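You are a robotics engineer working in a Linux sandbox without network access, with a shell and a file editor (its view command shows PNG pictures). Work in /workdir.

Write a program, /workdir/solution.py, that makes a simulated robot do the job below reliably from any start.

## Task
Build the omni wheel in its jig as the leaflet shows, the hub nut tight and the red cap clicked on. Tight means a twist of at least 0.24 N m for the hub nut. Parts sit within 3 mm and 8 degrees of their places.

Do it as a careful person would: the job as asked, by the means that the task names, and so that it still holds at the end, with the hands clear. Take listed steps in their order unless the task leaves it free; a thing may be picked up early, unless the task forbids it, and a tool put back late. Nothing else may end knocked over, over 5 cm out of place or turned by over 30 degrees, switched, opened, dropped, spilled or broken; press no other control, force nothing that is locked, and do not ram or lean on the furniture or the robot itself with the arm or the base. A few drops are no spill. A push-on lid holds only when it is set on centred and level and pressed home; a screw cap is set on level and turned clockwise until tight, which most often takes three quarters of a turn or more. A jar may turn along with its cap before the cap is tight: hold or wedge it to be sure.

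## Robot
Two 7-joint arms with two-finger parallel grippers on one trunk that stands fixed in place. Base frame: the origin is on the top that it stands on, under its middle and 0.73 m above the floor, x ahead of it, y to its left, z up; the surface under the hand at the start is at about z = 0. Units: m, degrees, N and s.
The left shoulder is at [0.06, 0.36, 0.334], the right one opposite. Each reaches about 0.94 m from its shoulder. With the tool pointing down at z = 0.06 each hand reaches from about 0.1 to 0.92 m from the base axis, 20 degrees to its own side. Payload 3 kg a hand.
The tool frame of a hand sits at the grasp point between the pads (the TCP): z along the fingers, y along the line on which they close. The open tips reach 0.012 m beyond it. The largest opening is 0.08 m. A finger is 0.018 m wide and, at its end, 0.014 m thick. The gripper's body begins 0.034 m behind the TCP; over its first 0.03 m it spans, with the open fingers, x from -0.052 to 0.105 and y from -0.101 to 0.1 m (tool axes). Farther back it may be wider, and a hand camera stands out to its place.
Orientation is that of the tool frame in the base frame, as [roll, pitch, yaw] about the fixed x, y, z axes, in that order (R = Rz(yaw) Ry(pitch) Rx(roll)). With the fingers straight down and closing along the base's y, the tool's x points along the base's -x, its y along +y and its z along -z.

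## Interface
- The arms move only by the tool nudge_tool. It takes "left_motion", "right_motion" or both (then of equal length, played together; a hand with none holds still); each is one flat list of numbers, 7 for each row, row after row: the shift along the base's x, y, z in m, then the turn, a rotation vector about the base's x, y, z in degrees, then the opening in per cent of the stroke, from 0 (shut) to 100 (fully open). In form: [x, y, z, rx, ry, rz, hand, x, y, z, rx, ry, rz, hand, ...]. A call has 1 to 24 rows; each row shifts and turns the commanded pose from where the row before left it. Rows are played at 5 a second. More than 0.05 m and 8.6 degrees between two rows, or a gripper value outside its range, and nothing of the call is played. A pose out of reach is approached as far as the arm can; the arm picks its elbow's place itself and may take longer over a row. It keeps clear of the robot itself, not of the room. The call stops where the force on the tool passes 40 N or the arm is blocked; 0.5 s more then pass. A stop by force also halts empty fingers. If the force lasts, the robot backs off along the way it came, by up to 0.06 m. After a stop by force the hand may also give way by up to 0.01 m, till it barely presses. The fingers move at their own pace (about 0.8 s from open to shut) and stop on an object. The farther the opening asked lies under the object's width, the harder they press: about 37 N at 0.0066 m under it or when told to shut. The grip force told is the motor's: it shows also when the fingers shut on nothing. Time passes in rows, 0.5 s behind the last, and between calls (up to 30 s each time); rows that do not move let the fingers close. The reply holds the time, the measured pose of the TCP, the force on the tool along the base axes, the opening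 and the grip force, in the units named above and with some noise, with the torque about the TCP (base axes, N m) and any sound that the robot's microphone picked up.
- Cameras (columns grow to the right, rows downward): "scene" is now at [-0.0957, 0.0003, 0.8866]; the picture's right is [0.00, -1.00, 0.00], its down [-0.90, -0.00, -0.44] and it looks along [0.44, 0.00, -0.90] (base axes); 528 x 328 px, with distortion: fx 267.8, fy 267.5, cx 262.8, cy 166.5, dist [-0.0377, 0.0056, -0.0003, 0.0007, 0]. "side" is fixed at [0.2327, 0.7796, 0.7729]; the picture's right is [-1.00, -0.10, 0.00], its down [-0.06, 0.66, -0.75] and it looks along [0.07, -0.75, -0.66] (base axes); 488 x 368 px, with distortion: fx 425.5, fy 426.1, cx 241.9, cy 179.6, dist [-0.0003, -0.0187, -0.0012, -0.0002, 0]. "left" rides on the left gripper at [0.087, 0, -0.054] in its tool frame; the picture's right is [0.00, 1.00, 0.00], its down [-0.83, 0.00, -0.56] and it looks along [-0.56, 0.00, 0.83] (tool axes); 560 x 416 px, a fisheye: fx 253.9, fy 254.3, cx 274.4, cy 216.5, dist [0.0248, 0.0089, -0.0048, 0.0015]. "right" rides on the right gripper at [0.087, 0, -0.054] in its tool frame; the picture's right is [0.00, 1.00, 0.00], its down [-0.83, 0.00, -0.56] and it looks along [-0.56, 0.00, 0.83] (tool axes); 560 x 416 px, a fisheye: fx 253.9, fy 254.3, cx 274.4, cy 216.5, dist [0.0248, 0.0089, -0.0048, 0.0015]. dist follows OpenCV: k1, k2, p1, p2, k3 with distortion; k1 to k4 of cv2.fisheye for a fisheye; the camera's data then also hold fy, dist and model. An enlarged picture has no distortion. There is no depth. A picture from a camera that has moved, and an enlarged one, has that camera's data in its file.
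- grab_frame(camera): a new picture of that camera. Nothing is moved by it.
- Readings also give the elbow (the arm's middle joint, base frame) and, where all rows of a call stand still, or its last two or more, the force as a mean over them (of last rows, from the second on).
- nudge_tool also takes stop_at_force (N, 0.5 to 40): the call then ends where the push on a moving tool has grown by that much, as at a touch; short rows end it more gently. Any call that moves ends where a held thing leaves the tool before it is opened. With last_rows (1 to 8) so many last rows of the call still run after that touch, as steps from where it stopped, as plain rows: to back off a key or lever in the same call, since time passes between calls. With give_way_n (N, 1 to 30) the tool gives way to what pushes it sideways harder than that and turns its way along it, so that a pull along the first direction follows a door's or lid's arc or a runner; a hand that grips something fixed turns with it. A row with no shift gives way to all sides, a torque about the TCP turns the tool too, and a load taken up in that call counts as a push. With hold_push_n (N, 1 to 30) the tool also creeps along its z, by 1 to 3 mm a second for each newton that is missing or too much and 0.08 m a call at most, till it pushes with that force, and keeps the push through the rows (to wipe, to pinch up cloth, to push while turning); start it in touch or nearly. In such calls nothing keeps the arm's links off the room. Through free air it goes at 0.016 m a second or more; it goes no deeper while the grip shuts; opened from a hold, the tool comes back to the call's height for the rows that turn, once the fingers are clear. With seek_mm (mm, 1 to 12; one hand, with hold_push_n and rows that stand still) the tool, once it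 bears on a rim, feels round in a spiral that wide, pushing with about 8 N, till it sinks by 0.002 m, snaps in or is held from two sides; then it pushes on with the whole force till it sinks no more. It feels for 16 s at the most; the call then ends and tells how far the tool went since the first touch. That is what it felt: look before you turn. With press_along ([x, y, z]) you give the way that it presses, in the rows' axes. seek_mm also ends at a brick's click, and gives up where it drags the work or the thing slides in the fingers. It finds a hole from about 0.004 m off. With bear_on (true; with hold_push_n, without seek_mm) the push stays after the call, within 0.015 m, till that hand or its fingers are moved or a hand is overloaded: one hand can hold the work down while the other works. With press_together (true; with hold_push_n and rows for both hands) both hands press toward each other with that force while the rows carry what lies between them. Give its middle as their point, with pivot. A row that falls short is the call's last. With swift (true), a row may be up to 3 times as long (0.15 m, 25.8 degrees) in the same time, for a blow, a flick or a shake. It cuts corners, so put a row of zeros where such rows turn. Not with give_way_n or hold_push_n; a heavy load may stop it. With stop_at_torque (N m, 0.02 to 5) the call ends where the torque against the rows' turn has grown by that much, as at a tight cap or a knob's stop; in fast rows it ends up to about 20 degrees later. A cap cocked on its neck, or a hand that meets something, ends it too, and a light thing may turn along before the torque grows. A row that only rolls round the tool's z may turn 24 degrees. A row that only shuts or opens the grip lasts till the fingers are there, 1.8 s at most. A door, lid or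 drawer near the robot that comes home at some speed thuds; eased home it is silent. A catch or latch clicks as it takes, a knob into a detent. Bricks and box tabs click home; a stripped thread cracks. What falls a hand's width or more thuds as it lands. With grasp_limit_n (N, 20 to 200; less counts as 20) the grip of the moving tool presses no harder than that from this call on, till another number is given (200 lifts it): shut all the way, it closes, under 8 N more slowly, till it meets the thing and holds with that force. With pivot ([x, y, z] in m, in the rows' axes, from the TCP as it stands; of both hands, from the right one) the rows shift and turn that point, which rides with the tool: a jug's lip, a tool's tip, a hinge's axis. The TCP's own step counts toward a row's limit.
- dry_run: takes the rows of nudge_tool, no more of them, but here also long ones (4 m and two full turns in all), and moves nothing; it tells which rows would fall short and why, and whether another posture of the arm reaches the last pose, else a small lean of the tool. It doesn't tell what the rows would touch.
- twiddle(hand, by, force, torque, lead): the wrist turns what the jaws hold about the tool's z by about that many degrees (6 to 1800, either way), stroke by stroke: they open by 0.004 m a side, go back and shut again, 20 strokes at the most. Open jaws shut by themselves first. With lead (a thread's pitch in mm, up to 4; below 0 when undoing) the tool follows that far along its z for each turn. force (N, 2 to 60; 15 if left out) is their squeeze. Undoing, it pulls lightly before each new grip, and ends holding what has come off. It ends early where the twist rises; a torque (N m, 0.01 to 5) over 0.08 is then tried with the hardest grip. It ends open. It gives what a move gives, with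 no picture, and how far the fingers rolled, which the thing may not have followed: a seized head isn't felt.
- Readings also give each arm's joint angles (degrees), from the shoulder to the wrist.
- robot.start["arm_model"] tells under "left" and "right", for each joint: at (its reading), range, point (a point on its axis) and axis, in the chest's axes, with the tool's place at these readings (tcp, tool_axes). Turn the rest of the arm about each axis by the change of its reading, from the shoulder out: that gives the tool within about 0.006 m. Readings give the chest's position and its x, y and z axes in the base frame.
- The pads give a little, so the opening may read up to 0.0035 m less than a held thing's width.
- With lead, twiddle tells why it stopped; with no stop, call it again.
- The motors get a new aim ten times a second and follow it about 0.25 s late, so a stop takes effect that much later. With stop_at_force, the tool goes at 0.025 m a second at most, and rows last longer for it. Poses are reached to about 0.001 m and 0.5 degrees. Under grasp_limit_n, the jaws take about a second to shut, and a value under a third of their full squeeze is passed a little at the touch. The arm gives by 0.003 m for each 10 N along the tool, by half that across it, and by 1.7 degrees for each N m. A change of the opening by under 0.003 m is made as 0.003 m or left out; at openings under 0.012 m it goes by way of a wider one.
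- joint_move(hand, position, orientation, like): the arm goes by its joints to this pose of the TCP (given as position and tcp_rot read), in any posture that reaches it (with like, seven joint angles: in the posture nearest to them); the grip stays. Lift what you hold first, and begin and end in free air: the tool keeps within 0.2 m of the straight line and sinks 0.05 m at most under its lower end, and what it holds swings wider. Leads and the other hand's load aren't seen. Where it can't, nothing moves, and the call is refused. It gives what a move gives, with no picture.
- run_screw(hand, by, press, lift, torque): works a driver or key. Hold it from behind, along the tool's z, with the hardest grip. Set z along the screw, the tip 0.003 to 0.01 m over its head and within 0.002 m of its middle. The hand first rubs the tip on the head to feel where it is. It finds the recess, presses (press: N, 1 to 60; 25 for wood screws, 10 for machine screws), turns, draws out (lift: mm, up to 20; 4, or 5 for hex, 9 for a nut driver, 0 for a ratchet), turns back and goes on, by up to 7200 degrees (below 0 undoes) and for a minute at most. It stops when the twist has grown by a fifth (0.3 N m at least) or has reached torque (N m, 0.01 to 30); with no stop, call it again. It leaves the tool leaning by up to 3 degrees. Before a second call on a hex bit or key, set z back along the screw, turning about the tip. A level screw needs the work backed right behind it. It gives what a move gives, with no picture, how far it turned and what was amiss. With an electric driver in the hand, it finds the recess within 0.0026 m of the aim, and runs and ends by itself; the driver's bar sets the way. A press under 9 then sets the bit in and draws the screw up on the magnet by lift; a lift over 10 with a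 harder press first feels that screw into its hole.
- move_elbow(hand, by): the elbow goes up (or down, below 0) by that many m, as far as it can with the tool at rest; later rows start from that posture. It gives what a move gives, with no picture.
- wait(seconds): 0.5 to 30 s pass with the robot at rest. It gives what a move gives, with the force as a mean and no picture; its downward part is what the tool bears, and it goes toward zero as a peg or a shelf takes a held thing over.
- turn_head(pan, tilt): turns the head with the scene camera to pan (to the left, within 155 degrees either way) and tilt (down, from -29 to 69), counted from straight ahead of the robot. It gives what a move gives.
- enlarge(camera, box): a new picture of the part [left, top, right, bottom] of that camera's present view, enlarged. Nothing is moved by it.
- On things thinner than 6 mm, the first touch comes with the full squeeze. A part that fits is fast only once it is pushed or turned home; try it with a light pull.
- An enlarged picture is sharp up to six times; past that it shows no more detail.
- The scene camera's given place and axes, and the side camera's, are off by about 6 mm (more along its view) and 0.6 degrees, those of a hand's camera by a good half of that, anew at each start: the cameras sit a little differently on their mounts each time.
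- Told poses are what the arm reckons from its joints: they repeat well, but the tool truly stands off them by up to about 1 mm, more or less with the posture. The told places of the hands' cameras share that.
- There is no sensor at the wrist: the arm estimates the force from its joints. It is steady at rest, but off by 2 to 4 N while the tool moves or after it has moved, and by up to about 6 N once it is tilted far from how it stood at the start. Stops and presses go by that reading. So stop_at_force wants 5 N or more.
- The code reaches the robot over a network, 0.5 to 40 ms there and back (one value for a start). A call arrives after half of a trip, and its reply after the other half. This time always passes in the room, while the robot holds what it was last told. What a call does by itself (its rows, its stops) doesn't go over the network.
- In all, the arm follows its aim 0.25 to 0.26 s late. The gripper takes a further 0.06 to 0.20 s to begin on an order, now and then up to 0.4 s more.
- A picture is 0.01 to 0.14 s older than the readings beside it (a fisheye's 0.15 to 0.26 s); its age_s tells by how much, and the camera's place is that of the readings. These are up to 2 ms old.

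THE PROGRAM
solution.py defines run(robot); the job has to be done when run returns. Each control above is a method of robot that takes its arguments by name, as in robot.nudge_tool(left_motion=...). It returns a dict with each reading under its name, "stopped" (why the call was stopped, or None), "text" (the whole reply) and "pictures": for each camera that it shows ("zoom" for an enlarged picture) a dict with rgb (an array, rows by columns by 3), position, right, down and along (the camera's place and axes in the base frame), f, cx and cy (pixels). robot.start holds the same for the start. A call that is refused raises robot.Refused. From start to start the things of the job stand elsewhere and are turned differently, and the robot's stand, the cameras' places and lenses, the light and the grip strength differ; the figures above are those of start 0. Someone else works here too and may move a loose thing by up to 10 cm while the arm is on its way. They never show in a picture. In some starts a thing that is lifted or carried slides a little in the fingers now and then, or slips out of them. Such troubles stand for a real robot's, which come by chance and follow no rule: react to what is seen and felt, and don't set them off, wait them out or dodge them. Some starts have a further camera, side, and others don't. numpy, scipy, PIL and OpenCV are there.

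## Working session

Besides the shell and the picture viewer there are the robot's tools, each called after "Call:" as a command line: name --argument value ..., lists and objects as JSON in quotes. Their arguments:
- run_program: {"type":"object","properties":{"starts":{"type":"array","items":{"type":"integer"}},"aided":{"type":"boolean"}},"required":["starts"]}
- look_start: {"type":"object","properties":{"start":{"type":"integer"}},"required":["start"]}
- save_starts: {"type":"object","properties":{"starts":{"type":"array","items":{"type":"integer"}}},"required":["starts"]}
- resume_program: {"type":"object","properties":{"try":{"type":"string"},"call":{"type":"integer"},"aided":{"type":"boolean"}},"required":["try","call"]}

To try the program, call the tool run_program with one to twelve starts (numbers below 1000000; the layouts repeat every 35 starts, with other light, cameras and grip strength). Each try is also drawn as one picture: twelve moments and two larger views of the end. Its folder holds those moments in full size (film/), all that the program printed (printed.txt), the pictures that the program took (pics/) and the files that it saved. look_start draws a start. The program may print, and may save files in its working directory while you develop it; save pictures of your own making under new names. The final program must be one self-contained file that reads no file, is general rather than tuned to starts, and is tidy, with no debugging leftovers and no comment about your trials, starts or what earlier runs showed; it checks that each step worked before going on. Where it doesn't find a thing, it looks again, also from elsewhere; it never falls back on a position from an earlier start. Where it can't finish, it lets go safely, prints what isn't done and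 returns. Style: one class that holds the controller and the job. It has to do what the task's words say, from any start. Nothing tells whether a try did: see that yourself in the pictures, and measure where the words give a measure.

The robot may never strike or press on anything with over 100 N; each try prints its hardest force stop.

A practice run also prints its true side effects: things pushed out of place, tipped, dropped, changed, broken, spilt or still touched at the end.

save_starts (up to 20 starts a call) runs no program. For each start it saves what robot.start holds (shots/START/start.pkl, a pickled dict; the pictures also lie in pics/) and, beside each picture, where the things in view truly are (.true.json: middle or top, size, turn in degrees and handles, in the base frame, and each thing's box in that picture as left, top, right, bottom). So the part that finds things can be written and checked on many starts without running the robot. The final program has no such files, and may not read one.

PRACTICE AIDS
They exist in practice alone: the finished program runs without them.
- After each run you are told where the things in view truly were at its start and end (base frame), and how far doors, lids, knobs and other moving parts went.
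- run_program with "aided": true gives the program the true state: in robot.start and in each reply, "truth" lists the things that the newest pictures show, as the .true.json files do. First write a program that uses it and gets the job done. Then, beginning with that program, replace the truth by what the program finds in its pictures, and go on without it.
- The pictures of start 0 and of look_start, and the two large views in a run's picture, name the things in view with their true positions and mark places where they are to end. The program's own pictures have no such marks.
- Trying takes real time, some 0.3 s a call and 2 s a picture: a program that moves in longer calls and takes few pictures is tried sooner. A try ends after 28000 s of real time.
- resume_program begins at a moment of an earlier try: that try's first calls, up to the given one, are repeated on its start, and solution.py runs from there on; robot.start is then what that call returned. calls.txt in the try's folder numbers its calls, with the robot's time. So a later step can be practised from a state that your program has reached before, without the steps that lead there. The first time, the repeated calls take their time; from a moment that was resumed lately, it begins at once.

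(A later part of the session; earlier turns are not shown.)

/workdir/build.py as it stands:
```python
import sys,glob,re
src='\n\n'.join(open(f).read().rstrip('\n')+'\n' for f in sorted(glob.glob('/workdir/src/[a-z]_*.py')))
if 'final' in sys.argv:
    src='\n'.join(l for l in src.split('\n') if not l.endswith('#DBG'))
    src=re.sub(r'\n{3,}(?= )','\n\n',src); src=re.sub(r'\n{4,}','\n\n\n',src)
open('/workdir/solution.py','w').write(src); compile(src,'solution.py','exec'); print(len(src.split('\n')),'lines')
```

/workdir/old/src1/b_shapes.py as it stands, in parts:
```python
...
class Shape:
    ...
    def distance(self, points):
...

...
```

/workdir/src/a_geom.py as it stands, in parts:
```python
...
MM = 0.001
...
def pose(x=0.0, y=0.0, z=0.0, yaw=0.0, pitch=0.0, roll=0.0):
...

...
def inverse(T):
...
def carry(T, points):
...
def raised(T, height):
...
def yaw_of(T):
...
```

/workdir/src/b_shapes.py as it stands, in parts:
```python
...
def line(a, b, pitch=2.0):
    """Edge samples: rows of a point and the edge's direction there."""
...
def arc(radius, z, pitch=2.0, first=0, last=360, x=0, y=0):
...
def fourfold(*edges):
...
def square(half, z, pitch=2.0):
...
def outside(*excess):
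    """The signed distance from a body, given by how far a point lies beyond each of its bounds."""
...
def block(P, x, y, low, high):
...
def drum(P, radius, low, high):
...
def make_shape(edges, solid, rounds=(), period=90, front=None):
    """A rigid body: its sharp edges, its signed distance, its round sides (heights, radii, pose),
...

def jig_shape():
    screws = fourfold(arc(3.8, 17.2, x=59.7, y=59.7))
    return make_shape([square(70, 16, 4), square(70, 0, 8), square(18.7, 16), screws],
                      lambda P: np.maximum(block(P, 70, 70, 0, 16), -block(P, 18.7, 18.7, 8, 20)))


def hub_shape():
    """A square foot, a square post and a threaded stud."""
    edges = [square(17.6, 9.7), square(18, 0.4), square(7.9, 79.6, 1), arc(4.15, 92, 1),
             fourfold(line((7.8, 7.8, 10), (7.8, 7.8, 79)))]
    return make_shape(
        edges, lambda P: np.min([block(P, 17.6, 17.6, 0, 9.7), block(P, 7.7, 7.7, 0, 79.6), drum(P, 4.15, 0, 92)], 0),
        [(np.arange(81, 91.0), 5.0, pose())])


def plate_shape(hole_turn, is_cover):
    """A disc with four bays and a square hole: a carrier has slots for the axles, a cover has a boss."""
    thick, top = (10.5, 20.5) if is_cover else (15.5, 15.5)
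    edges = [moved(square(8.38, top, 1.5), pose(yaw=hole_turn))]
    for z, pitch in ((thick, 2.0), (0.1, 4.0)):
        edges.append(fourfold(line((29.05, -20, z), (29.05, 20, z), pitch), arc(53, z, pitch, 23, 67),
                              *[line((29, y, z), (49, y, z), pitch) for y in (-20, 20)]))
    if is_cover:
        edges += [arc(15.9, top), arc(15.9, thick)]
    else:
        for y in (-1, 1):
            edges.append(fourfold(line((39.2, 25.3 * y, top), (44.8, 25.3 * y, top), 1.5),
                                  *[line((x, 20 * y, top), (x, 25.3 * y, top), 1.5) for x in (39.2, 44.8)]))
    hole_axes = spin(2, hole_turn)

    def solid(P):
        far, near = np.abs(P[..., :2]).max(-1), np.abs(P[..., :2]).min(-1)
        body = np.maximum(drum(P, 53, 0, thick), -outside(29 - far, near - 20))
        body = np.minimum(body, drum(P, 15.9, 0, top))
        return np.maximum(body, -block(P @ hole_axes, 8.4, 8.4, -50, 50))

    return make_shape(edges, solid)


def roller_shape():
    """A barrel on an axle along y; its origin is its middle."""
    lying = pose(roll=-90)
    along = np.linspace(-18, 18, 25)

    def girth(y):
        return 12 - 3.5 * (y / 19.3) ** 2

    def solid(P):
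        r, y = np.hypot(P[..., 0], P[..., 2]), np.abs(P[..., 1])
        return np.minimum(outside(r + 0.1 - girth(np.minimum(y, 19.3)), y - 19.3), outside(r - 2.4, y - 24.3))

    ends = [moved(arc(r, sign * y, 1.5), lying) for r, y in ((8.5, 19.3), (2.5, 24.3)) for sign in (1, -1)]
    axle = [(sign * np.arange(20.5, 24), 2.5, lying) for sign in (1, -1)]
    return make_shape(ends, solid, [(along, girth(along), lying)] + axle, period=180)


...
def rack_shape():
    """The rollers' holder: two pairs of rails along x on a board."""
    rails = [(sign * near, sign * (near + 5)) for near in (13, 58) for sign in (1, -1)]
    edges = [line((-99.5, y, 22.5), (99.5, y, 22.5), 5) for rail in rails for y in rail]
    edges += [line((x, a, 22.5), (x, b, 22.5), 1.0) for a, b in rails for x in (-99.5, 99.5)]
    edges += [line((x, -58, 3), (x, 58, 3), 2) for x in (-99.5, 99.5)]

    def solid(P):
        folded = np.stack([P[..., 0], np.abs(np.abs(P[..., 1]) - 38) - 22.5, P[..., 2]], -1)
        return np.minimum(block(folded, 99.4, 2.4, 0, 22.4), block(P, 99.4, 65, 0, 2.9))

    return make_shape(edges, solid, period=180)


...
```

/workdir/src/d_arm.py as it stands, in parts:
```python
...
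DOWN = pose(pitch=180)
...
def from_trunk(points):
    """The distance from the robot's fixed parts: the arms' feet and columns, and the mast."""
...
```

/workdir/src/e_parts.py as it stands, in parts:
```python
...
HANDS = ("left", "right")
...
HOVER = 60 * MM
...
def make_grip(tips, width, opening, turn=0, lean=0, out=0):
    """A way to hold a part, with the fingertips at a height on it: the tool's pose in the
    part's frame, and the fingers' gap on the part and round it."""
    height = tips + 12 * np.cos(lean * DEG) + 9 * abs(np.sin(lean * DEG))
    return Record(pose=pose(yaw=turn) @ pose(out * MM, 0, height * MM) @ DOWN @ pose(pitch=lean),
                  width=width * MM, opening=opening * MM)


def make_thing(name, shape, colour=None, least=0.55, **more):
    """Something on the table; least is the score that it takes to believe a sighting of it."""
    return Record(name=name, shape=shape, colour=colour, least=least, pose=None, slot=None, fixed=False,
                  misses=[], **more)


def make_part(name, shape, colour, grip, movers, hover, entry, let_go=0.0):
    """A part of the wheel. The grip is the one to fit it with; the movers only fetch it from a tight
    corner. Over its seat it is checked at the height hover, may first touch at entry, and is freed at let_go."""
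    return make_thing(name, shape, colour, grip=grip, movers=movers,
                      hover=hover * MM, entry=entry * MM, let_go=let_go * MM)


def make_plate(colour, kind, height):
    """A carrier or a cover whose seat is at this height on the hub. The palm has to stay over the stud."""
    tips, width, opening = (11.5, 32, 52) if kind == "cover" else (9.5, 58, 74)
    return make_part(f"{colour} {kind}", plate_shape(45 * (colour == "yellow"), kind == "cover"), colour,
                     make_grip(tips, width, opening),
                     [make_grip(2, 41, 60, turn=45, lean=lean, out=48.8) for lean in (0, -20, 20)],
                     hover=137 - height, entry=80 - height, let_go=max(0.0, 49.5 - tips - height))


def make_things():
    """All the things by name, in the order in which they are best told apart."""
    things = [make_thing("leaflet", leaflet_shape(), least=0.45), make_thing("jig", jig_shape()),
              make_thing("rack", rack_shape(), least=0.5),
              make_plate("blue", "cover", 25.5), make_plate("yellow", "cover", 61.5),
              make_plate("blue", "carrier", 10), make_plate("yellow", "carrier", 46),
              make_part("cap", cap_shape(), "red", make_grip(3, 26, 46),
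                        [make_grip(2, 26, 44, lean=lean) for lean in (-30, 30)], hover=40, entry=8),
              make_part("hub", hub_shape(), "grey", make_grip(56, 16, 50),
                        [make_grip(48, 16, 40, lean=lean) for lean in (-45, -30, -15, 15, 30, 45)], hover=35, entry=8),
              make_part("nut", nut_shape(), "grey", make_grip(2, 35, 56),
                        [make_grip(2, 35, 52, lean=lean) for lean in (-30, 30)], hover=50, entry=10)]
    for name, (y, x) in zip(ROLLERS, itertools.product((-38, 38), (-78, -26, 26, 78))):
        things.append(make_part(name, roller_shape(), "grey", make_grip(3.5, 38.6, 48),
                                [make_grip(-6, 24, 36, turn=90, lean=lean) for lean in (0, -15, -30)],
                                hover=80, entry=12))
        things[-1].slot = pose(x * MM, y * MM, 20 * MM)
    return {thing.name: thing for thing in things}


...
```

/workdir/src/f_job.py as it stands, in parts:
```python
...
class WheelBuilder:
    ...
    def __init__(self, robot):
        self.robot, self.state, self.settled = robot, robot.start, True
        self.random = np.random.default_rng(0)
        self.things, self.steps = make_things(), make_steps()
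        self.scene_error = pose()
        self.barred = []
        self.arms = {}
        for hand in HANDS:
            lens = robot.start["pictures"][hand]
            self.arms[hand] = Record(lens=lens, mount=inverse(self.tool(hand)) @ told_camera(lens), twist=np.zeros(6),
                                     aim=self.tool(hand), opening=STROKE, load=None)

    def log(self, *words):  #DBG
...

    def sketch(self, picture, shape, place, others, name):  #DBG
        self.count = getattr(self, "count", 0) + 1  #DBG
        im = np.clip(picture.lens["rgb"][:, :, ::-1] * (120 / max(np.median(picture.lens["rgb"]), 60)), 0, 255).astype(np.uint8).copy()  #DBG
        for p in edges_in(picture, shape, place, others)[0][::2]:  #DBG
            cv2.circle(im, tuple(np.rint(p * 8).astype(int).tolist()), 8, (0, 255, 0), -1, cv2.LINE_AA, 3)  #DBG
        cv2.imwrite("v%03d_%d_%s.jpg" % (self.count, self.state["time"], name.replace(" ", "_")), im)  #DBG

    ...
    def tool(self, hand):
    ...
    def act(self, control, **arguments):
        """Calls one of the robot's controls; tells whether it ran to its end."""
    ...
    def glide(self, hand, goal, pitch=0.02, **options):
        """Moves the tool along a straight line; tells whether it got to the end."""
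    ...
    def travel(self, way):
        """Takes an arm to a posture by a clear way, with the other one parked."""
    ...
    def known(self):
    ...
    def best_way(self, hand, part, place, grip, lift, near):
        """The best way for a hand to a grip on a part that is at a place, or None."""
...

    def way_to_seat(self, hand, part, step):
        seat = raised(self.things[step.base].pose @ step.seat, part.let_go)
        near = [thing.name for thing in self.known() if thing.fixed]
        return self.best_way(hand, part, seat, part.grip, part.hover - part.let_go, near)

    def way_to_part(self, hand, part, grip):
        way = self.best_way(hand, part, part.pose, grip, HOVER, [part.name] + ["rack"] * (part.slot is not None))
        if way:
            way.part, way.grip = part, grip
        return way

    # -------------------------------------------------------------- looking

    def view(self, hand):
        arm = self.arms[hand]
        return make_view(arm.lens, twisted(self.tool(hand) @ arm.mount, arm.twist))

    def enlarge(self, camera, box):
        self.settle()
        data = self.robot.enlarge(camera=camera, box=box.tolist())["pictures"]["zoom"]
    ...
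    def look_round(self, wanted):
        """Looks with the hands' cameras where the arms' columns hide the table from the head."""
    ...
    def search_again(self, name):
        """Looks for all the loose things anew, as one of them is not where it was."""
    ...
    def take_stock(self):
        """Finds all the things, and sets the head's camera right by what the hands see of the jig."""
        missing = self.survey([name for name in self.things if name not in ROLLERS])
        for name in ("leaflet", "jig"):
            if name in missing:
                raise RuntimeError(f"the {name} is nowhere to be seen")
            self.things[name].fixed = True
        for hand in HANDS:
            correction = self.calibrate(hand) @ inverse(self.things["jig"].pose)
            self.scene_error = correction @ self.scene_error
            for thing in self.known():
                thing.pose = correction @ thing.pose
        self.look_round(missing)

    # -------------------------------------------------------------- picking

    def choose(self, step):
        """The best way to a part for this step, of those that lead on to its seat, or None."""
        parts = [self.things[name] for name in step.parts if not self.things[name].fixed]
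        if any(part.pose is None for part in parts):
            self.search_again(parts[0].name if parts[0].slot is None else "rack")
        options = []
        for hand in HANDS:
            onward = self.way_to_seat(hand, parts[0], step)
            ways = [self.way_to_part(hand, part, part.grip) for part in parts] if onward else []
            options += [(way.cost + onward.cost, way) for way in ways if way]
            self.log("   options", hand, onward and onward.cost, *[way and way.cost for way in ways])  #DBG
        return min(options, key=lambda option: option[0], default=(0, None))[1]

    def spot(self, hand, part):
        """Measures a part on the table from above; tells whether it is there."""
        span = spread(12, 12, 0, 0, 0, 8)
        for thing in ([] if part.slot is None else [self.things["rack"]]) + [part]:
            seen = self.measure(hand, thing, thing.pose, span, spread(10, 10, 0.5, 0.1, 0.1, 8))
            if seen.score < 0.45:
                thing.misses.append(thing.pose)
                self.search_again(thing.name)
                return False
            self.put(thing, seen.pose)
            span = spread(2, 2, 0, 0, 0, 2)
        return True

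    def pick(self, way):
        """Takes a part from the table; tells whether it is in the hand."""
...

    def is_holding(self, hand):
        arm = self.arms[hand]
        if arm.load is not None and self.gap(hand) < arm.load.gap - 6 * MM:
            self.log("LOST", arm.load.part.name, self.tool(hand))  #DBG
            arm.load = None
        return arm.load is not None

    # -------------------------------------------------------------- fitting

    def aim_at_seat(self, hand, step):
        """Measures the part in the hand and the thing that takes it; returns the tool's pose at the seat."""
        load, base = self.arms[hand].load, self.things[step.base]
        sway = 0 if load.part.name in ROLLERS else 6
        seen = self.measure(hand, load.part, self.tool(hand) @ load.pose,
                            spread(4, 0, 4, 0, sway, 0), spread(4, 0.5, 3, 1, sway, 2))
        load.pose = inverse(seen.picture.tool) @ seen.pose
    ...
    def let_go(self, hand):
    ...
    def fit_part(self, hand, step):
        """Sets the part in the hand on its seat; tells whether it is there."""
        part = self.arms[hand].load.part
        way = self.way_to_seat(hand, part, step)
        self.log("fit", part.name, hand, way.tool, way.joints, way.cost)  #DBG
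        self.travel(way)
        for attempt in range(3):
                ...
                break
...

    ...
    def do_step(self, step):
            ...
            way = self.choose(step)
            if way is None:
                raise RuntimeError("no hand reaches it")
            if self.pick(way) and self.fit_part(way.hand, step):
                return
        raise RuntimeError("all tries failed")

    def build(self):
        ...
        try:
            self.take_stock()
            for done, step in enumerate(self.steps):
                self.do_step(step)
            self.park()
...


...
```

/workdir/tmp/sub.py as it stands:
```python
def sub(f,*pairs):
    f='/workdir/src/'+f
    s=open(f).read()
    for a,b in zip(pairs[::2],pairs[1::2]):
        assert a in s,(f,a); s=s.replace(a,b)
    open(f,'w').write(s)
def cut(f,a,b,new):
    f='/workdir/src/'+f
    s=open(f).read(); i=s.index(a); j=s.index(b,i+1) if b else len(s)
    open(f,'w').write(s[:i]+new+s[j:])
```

View /workdir/tmp/a.png

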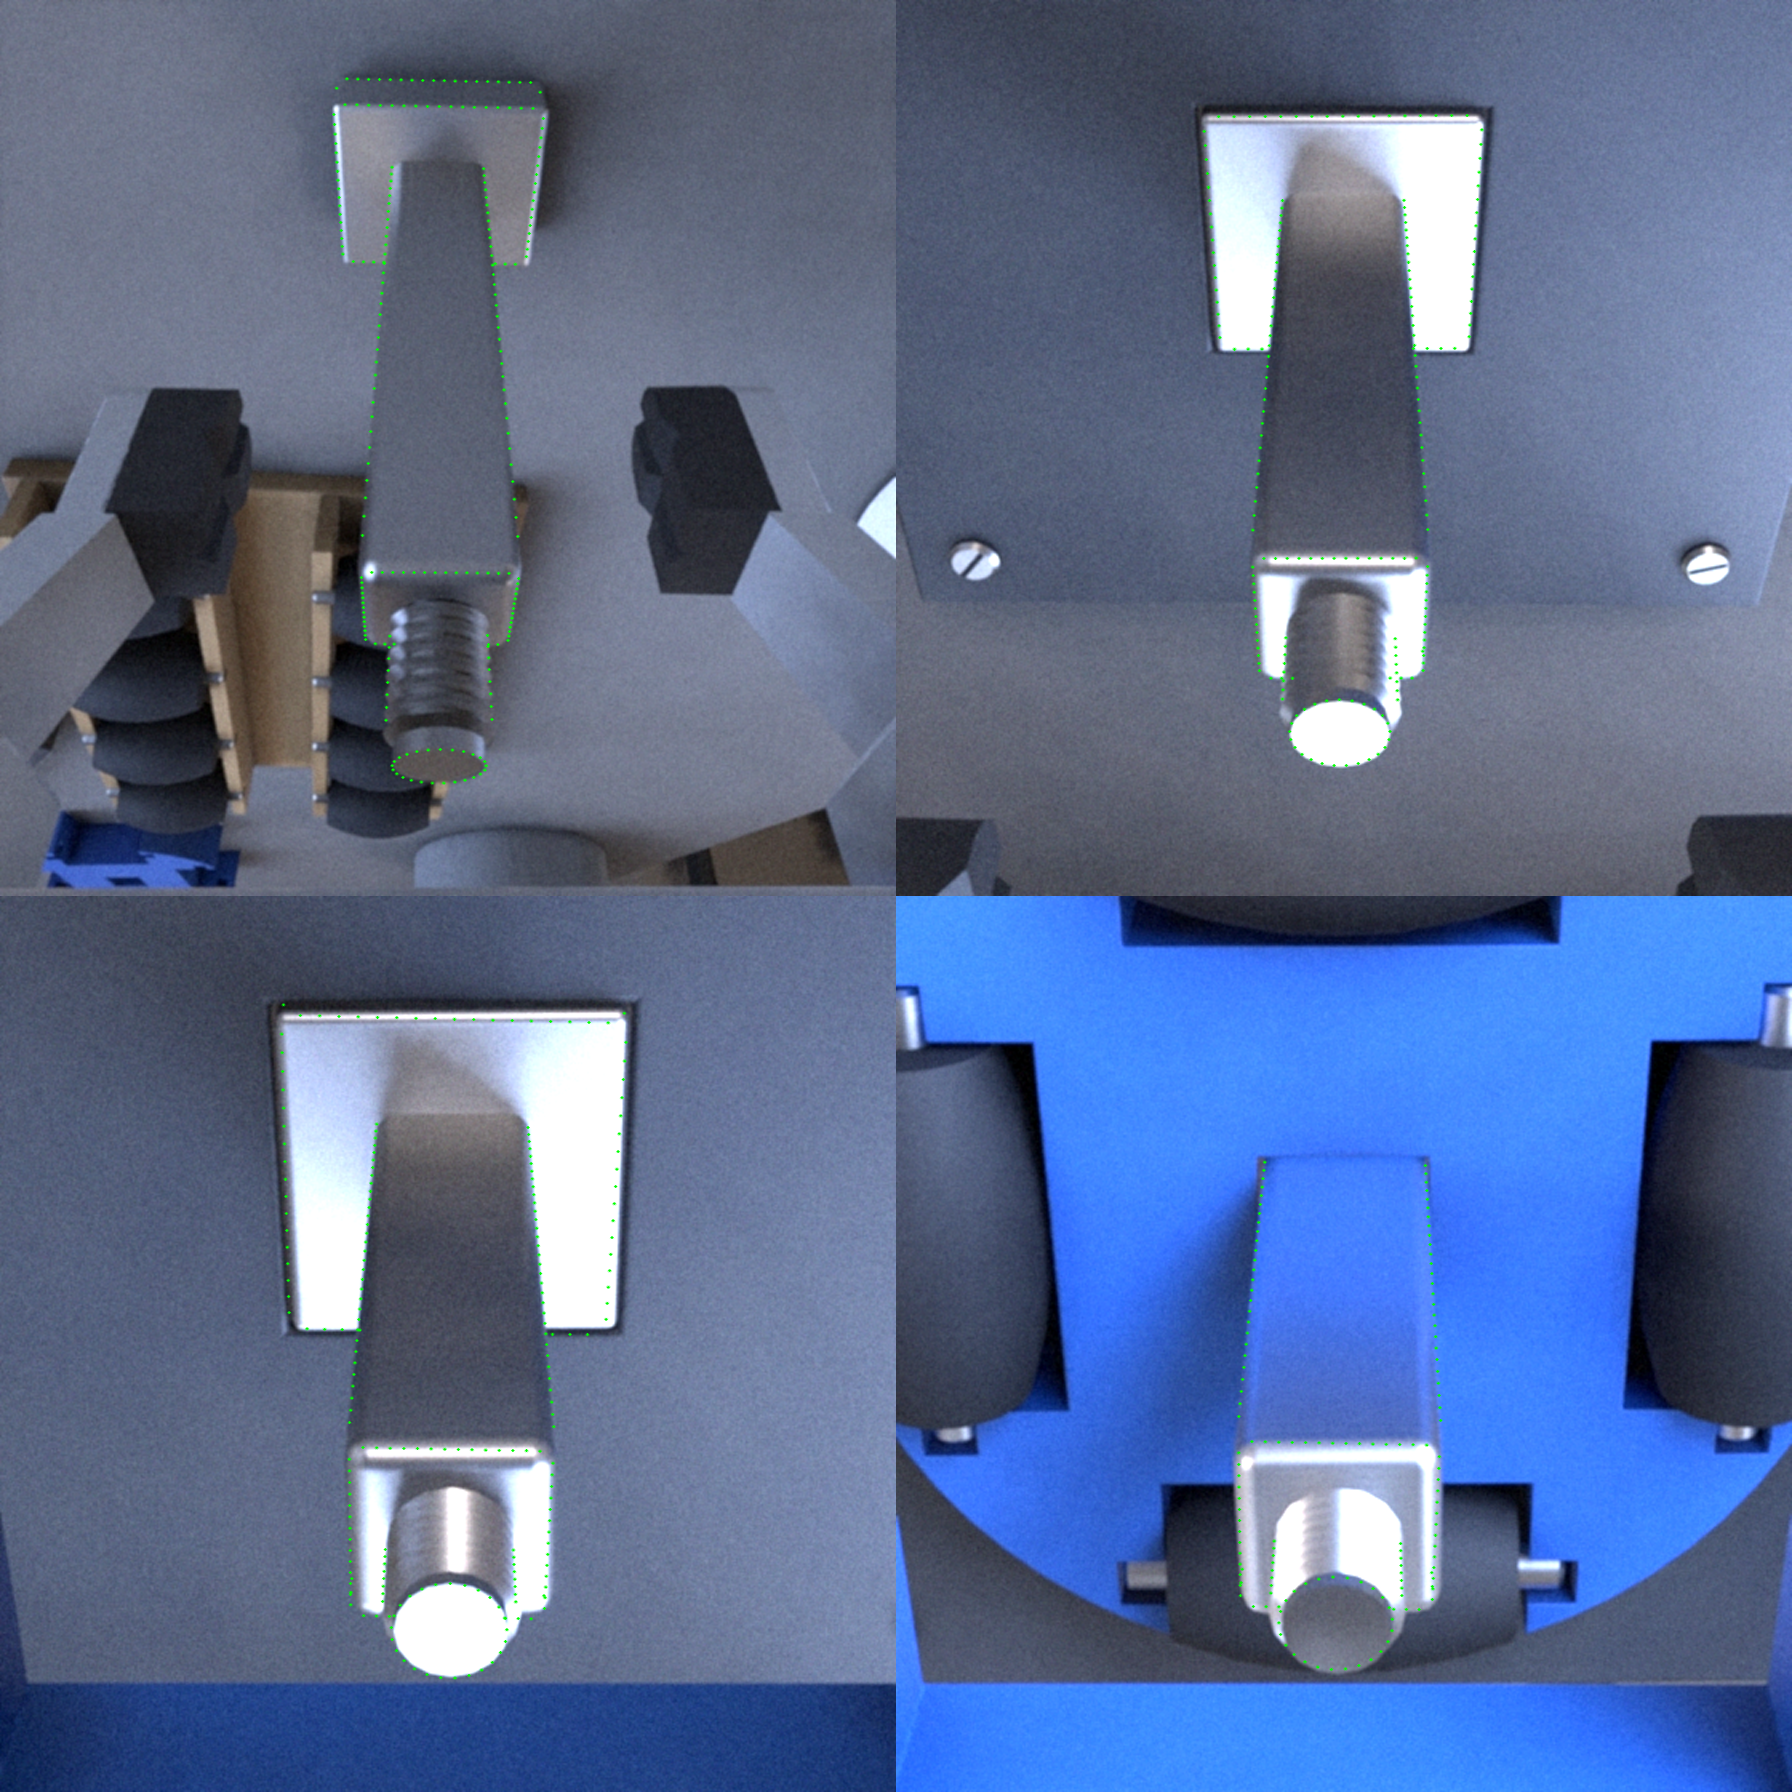

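```bash
cd /workdir && python3 - <<'EOF'
exec(open('tmp/sub.py').read())
cut('b_shapes.py','def jig_shape','def plate_shape','''def jig_shape():
    screws = fourfold(arc(3.8, 16.2, x=59.7, y=59.7))
    return make_shape([square(70, 15, 4), square(70, 0, 8), square(18.7, 15), screws],
                      lambda P: np.maximum(block(P, 70, 70, 0, 15), -block(P, 18.7, 18.7, 8, 20)))


def hub_shape():
    """A square foot, a square post and a threaded stud."""
    edges = [square(17.65, 9.3), square(18, 1), square(7.7, 79.7, 1), arc(4.15, 92.4, 1),
             fourfold(line((7.8, 7.8, 10), (7.8, 7.8, 79)))]
    return make_shape(
        edges, lambda P: np.min([block(P, 17.6, 17.6, 0, 9.3), block(P, 7.65, 7.65, 0, 79.7), drum(P, 4.15, 0, 92.4)], 0),
        [(np.arange(82, 91.0), 4.9, pose())])


''')
sub('b_shapes.py','square(8.38, top','square(8.33, top','((8.5, 19.3), (2.5, 24.3))','((8.45, 19.2), (2.5, 24.1))','y - 19.3), outside(r - 2.4, y - 24.3))','y - 19.2), outside(r - 2.4, y - 24.1))',
 '(-99.5, y, 22.5), (99.5, y, 22.5)','(-99.5, y, 22), (99.5, y, 22)','(x, a, 22.5), (x, b, 22.5)','(x, a, 22), (x, b, 22)','2.4, 0, 22.4)','2.4, 0, 21.9)')
sub('e_parts.py','''    return Record(pose=pose(yaw=turn) @ pose(out * MM, 0, height * MM) @ DOWN @ pose(pitch=lean),
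                  width=width * MM, opening=opening * MM)''','''    return Record(pose=pose(yaw=turn) @ pose(out * MM, 0, height * MM) @ DOWN @ pose(pitch=lean),
                  width=width * MM, opening=opening * MM, cost=abs(lean) / 20)''',
'''def make_part(name, shape, colour, grip, movers, hover, entry, let_go=0.0):
    """A part of the wheel. The grip is the one to fit it with; the movers only fetch it from a tight
    corner.''','''def make_part(name, shape, colour, grips, movers, hover, entry, let_go=0.0):
    """A part of the wheel. The grips are those to fit it with; the movers only fetch it from a tight
    corner.''','grip=grip, movers','grips=grips, movers','make_grip(tips, width, opening),\n','[make_grip(tips, width, opening)],\n',
'make_grip(3, 26, 46),','[make_grip(3, 26, 46)],','make_grip(2, 35, 56),','[make_grip(2, 35, 56)],','make_grip(3.5, 38.6, 48),','[make_grip(3.5, 38.6, 48)],',
'''"grey", make_grip(56, 16, 50),
                        [make_grip(48, 16, 40, lean=lean) for lean in (-45, -30, -15, 15, 30, 45)]''','''"grey", [make_grip(56, 16, 46, lean=lean) for lean in (0, -20, 20)],
                        [make_grip(50, 16, 40, lean=lean) for lean in (-50, -35, 35, 50)]''','pose(x * MM, y * MM, 20 * MM)','pose(x * MM, y * MM, 19.8 * MM)')
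cut('f_job.py','    def way_to_seat','    # -------------------------------------------------------------- looking','''    def way_to_seat(self, hand, part, grip, step):
        seat = raised(self.things[step.base].pose @ step.seat, part.let_go)
        near = [thing.name for thing in self.known() if thing.fixed]
        return self.best_way(hand, part, seat, grip, part.hover - part.let_go, near)

    def way_to_part(self, hand, part, grip):
        way = self.best_way(hand, part, part.pose, grip, HOVER, [part.name] + ["rack"] * (part.slot is not None))
        if way:
            way.part, way.grip = part, grip
            way.cost += grip.cost
        return way

''')
cut('f_job.py','    def choose(','    def spot(','''    def choose(self, step):
        """The best way to a part for this step: with a grip that leads on to its seat, or else with a mover."""
        parts = [self.things[name] for name in step.parts if not self.things[name].fixed]
        for part in parts:
            if part.pose is None:
                self.search_again(part.name if part.slot is None else "rack")
        ways = []
        for hand, grip in itertools.product(HANDS, parts[0].grips):
            onward = self.way_to_seat(hand, parts[0], grip, step)
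            for way in filter(None, [self.way_to_part(hand, part, grip) for part in parts if onward]):
                way.cost, way.is_final = way.cost + onward.cost, True
                ways.append(way)
            self.log("   options", hand, onward and onward.cost, *[way.cost for way in ways if way.hand == hand and way.grip is grip])  #DBG
        if not any(way.cost < 7 for way in ways):
            for way in filter(None, itertools.starmap(self.way_to_part, itertools.product(HANDS, parts, parts[0].movers))):
                way.cost, way.is_final = way.cost + 5, False
                ways.append(way)
        if not ways:
            raise RuntimeError("no hand reaches the part")
        return min(ways, key=lambda way: way.cost)

''')
sub('f_job.py','''    # -------------------------------------------------------------- fitting
''','''    def free_places(self, part, near):
        """Places among the things on the table where a part would lie clear of all, the best first."""
        x, y = np.meshgrid(np.arange(0.16, 0.62, 0.02), np.arange(-0.5, 0.51, 0.02))
        spots = np.stack([x.ravel(), y.ravel(), 0 * x.ravel()], 1)
        room = np.min([from_trunk(spots) - 0.05] + [thing.shape.distance(carry(inverse(thing.pose), spots))
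                                                    - 0.05 * (thing.name == "leaflet") for thing in self.known()], 0)
        merit = np.minimum(room - part.shape.radius, 0.05) - 0.08 * np.linalg.norm(spots - near, axis=1)
        outline_of_table = cv2.convexHull(np.array(self.ground, np.float32))
        return [pose(*spots[k, :2], part.rest) for k in np.argsort(-merit) if room[k] > part.shape.radius + 0.012
                and cv2.pointPolygonTest(outline_of_table, spots[k, :2], True) > 0]

    def set_down(self, hand):
        """Lays the part in the hand where it can be taken with a proper grip."""
        load = self.arms[hand].load
        part = load.part
        for place, yaw in itertools.product(self.free_places(part, self.tool(hand)[:3, 3])[::3], (0, 45)):
            place = place @ pose(yaw=yaw)
            way = self.best_way(hand, part, place, load.grip, HOVER, ())
            again = [self.best_way(other, part, place, part.grips[0], HOVER, ()) for other in HANDS] if way else ()
            if way and way.cost < 4 and any(other and other.cost < 2 for other in again):
                break
        else:
            raise RuntimeError(f"there is no free place for the {part.name}")
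        self.log("set down", part.name, place, way.joints, way.cost)  #DBG
        self.travel(way)
        if self.is_holding(hand):
            self.glide(hand, raised(way.tool, 15 * MM), stop_at_force=9)
            self.glide(hand, raised(way.tool, -1 * MM), 2 * MM, stop_at_force=6)
            self.let_go(hand)
            part.pose = pose(*part.pose[:2, 3], part.rest, yaw_of(part.pose))
            self.glide(hand, raised(way.tool, HOVER))

    # -------------------------------------------------------------- fitting
''','self.way_to_seat(hand, part, step)','self.way_to_seat(hand, part, self.arms[hand].load.grip, step)',
'''        self.look_round(missing)
''','''        self.look_round(missing)
        self.ground = [thing.pose[:2, 3] for thing in self.known()] + [(0.06, -0.36), (0.06, 0.36)]
''','        self.barred = []\n','        self.barred, self.ground = [], []\n',
'''            if way is None:
                raise RuntimeError("no hand reaches it")
            if self.pick(way) and self.fit_part(way.hand, step):
                return
''','''            if not self.pick(way):
                continue
            if not way.is_final:
                self.set_down(way.hand)
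            elif self.fit_part(way.hand, step):
                return
''','''            self.take_stock()
            for done, step in enumerate(self.steps):
''','''            first = self.resume()  #DBG
            first or \\  #DBG
            self.take_stock()
            for done, step in enumerate(self.steps):
                if done < first: continue  #DBG
                self.dump(done)  #DBG
'''.replace("            first or \\  #DBG\n","            if first: self.take_stock = lambda: 0  #DBG\n"),
'''        self.arms = {}
        for hand in HANDS:
''','''        self.arms = {}
        if robot.start["time"] > 0: return  #DBG
        for hand in HANDS:
''','''    def sketch(''','''    def dump(self, k):  #DBG
        import pickle  #DBG
        self.act("wait", seconds=0.5); self.log("dump", k)  #DBG
        pickle.dump(dict(k=k, arms=self.arms, scene_error=self.scene_error, ground=self.ground, things={t.name: (t.pose, t.slot, t.fixed) for t in self.things.values()}), open("state_%.1f.pkl" % self.state["time"], "wb"))  #DBG

    def resume(self):  #DBG
        import pickle, glob  #DBG
        if self.arms: return 0  #DBG
        d = pickle.load(open(sorted(glob.glob("/workdir/runs/*/state_%.1f.pkl" % self.state["time"]))[-1], "rb"))  #DBG
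        self.arms, self.scene_error, self.ground = d["arms"], d["scene_error"], d["ground"]  #DBG
        for n, (p, s, f) in d["things"].items(): t = self.things[n]; t.pose, t.slot, t.fixed = p, s, f  #DBG
        return d["k"] or 1e-9 and -1  #DBG

    def sketch(''')
sub('e_parts.py','misses=[], **more','rest=0.0, misses=[], **more','''        things[-1].slot = pose(x * MM, y * MM, 19.8 * MM)''','''        things[-1].slot, things[-1].rest = pose(x * MM, y * MM, 19.8 * MM), 12 * MM''')
EOF
python3 build.py
```

```text
1381 lines
```

Call:
run_program --starts '[0,3]'

```text
start 0: the program ran to its end; ended at 76 s after 56 calls; force stops 0; side effects: none; picture: runs/015_start0/film.png
truly, at the start (base frame, m): wheel hub middle [0.284, -0.353, 0.046], turned -147.0 degrees; roller carrier middle [0.174, 0.083, 0.008], turned -142.0 degrees; wheel roller middle [0.145, -0.107, 0.02], turned -61.0 degrees; wheel roller middle [0.17, -0.153, 0.02], turned -61.0 degrees; wheel roller middle [0.195, -0.199, 0.02], turned -61.0 degrees; wheel roller middle [0.22, -0.244, 0.02], turned -61.0 degrees; carrier cover middle [0.331, 0.131, 0.01], turned -104.0 degrees; roller carrier middle [0.269, 0.277, 0.008], turned -58.0 degrees; wheel roller middle [0.212, -0.071, 0.02], turned -61.0 degrees; wheel roller middle [0.237, -0.117, 0.02], turned -61.0 degrees; wheel roller middle [0.262, -0.162, 0.02], turned -61.0 degrees; wheel roller middle [0.287, -0.208, 0.02], turned -61.0 degrees; carrier cover middle [0.529, 0.32, 0.01], turned -109.0 degrees; hub nut middle [0.489, -0.351, 0.011], turned -76.0 degrees; hub cap middle [0.43, -0.284, 0.007], turned 52.0 degrees; wheel leaflet middle [0.618, -0.02, 0.133], turned -85.0 degrees
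truly, at the end (base frame, m): wheel hub middle [0.284, -0.353, 0.046], turned -147.0 degrees; roller carrier middle [0.174, 0.083, 0.008], turned -142.0 degrees; wheel roller middle [0.145, -0.107, 0.02], turned -61.0 degrees; wheel roller middle [0.17, -0.153, 0.02], turned -61.0 degrees; wheel roller middle [0.195, -0.199, 0.02], turned -61.0 degrees; wheel roller middle [0.22, -0.244, 0.02], turned -61.0 degrees; carrier cover middle [0.331, 0.131, 0.01], turned -104.0 degrees; roller carrier middle [0.269, 0.277, 0.008], turned -58.0 degrees; wheel roller middle [0.212, -0.071, 0.02], turned -61.0 degrees; wheel roller middle [0.237, -0.117, 0.02], turned -61.0 degrees; wheel roller middle [0.262, -0.162, 0.02], turned -61.0 degrees; wheel roller middle [0.287, -0.208, 0.02], turned -61.0 degrees; carrier cover middle [0.529, 0.32, 0.01], turned -109.0 degrees; hub nut middle [0.489, -0.351, 0.011], turned -76.0 degrees; hub cap middle [0.43, -0.284, 0.007], turned 52.0 degrees
Stopped: the left arm has no clear way. Not done: hub, blue carrier, roller 1 of the blue carrier, roller 2 of the blue carrier, roller 3 of the blue carrier, roller 4 of the blue carrier, blue cover, yellow carrier, roller 1 of the yellow carrier, roller 2 of the yellow carrier, roller 3 of the yellow carrier, roller 4 of the yellow carrier, yellow cover, nut, cap.

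start 3: the program ran to its end; ended at 486 s after 409 calls; force stops 0; side effects: none; picture: runs/015_start3/film.png
truly, at the start (base frame, m): wheel hub middle [0.303, -0.471, 0.046], turned 101.0 degrees; roller carrier middle [0.196, -0.02, 0.008], turned -151.0 degrees; wheel roller middle [0.259, -0.23, 0.02], turned -93.0 degrees; wheel roller middle [0.256, -0.282, 0.02], turned -93.0 degrees; wheel roller middle [0.254, -0.334, 0.02], turned -93.0 degrees; wheel roller middle [0.251, -0.386, 0.02], turned -93.0 degrees; carrier cover middle [0.335, 0.052, 0.01], turned -1.0 degrees; roller carrier middle [0.158, 0.227, 0.008], turned -154.0 degrees; wheel roller middle [0.335, -0.234, 0.02], turned -93.0 degrees; wheel roller middle [0.332, -0.286, 0.02], turned -93.0 degrees; wheel roller middle [0.329, -0.338, 0.02], turned -93.0 degrees; wheel roller middle [0.326, -0.39, 0.02], turned -93.0 degrees; carrier cover middle [0.44, 0.208, 0.01], turned 127.0 degrees; hub nut middle [0.148, -0.24, 0.011], turned 6.0 degrees; hub cap middle [0.451, -0.394, 0.007], turned -10.0 degrees; wheel leaflet middle [0.626, -0.117, 0.133], turned -87.0 degrees
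truly, at the end (base frame, m): wheel hub middle [0.33, -0.1, 0.054], turned 179.0 degrees; roller carrier middle [0.33, -0.1, 0.026], turned 180.0 degrees; wheel roller middle [0.288, -0.1, 0.031], turned 180.0 degrees; wheel roller middle [0.329, -0.141, 0.031], turned -90.0 degrees; wheel roller middle [0.253, -0.333, 0.02], turned -93.0 degrees; wheel roller middle [0.25, -0.385, 0.02], turned -93.0 degrees; carrier cover middle [0.33, -0.101, 0.044], turned -1.0 degrees; roller carrier middle [0.33, -0.101, 0.062], turned -136.0 degrees; wheel roller middle [0.33, -0.058, 0.031], turned 90.0 degrees; wheel roller middle [0.3, -0.07, 0.067], turned 134.0 degrees; wheel roller middle [0.371, -0.1, 0.031], turned 0.0 degrees; wheel roller middle [0.36, -0.071, 0.067], turned -136.0 degrees; carrier cover middle [0.44, 0.208, 0.01], turned 127.0 degrees; hub nut middle [0.148, -0.24, 0.011], turned 6.0 degrees; hub cap middle [0.451, -0.394, 0.007], turned -10.0 degrees; roller holder middle [0.293, -0.31, 0.011], turned -93.0 degrees
truly, parts that move: second left window handle turns from 0 (shut) to 90 (open) degrees: 0 at the start, 0 to 0 on the way, 0 at the end
Stopped: the left arm has no clear way. Not done: roller 3 of the yellow carrier, roller 4 of the yellow carrier, yellow cover, nut, cap.
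```

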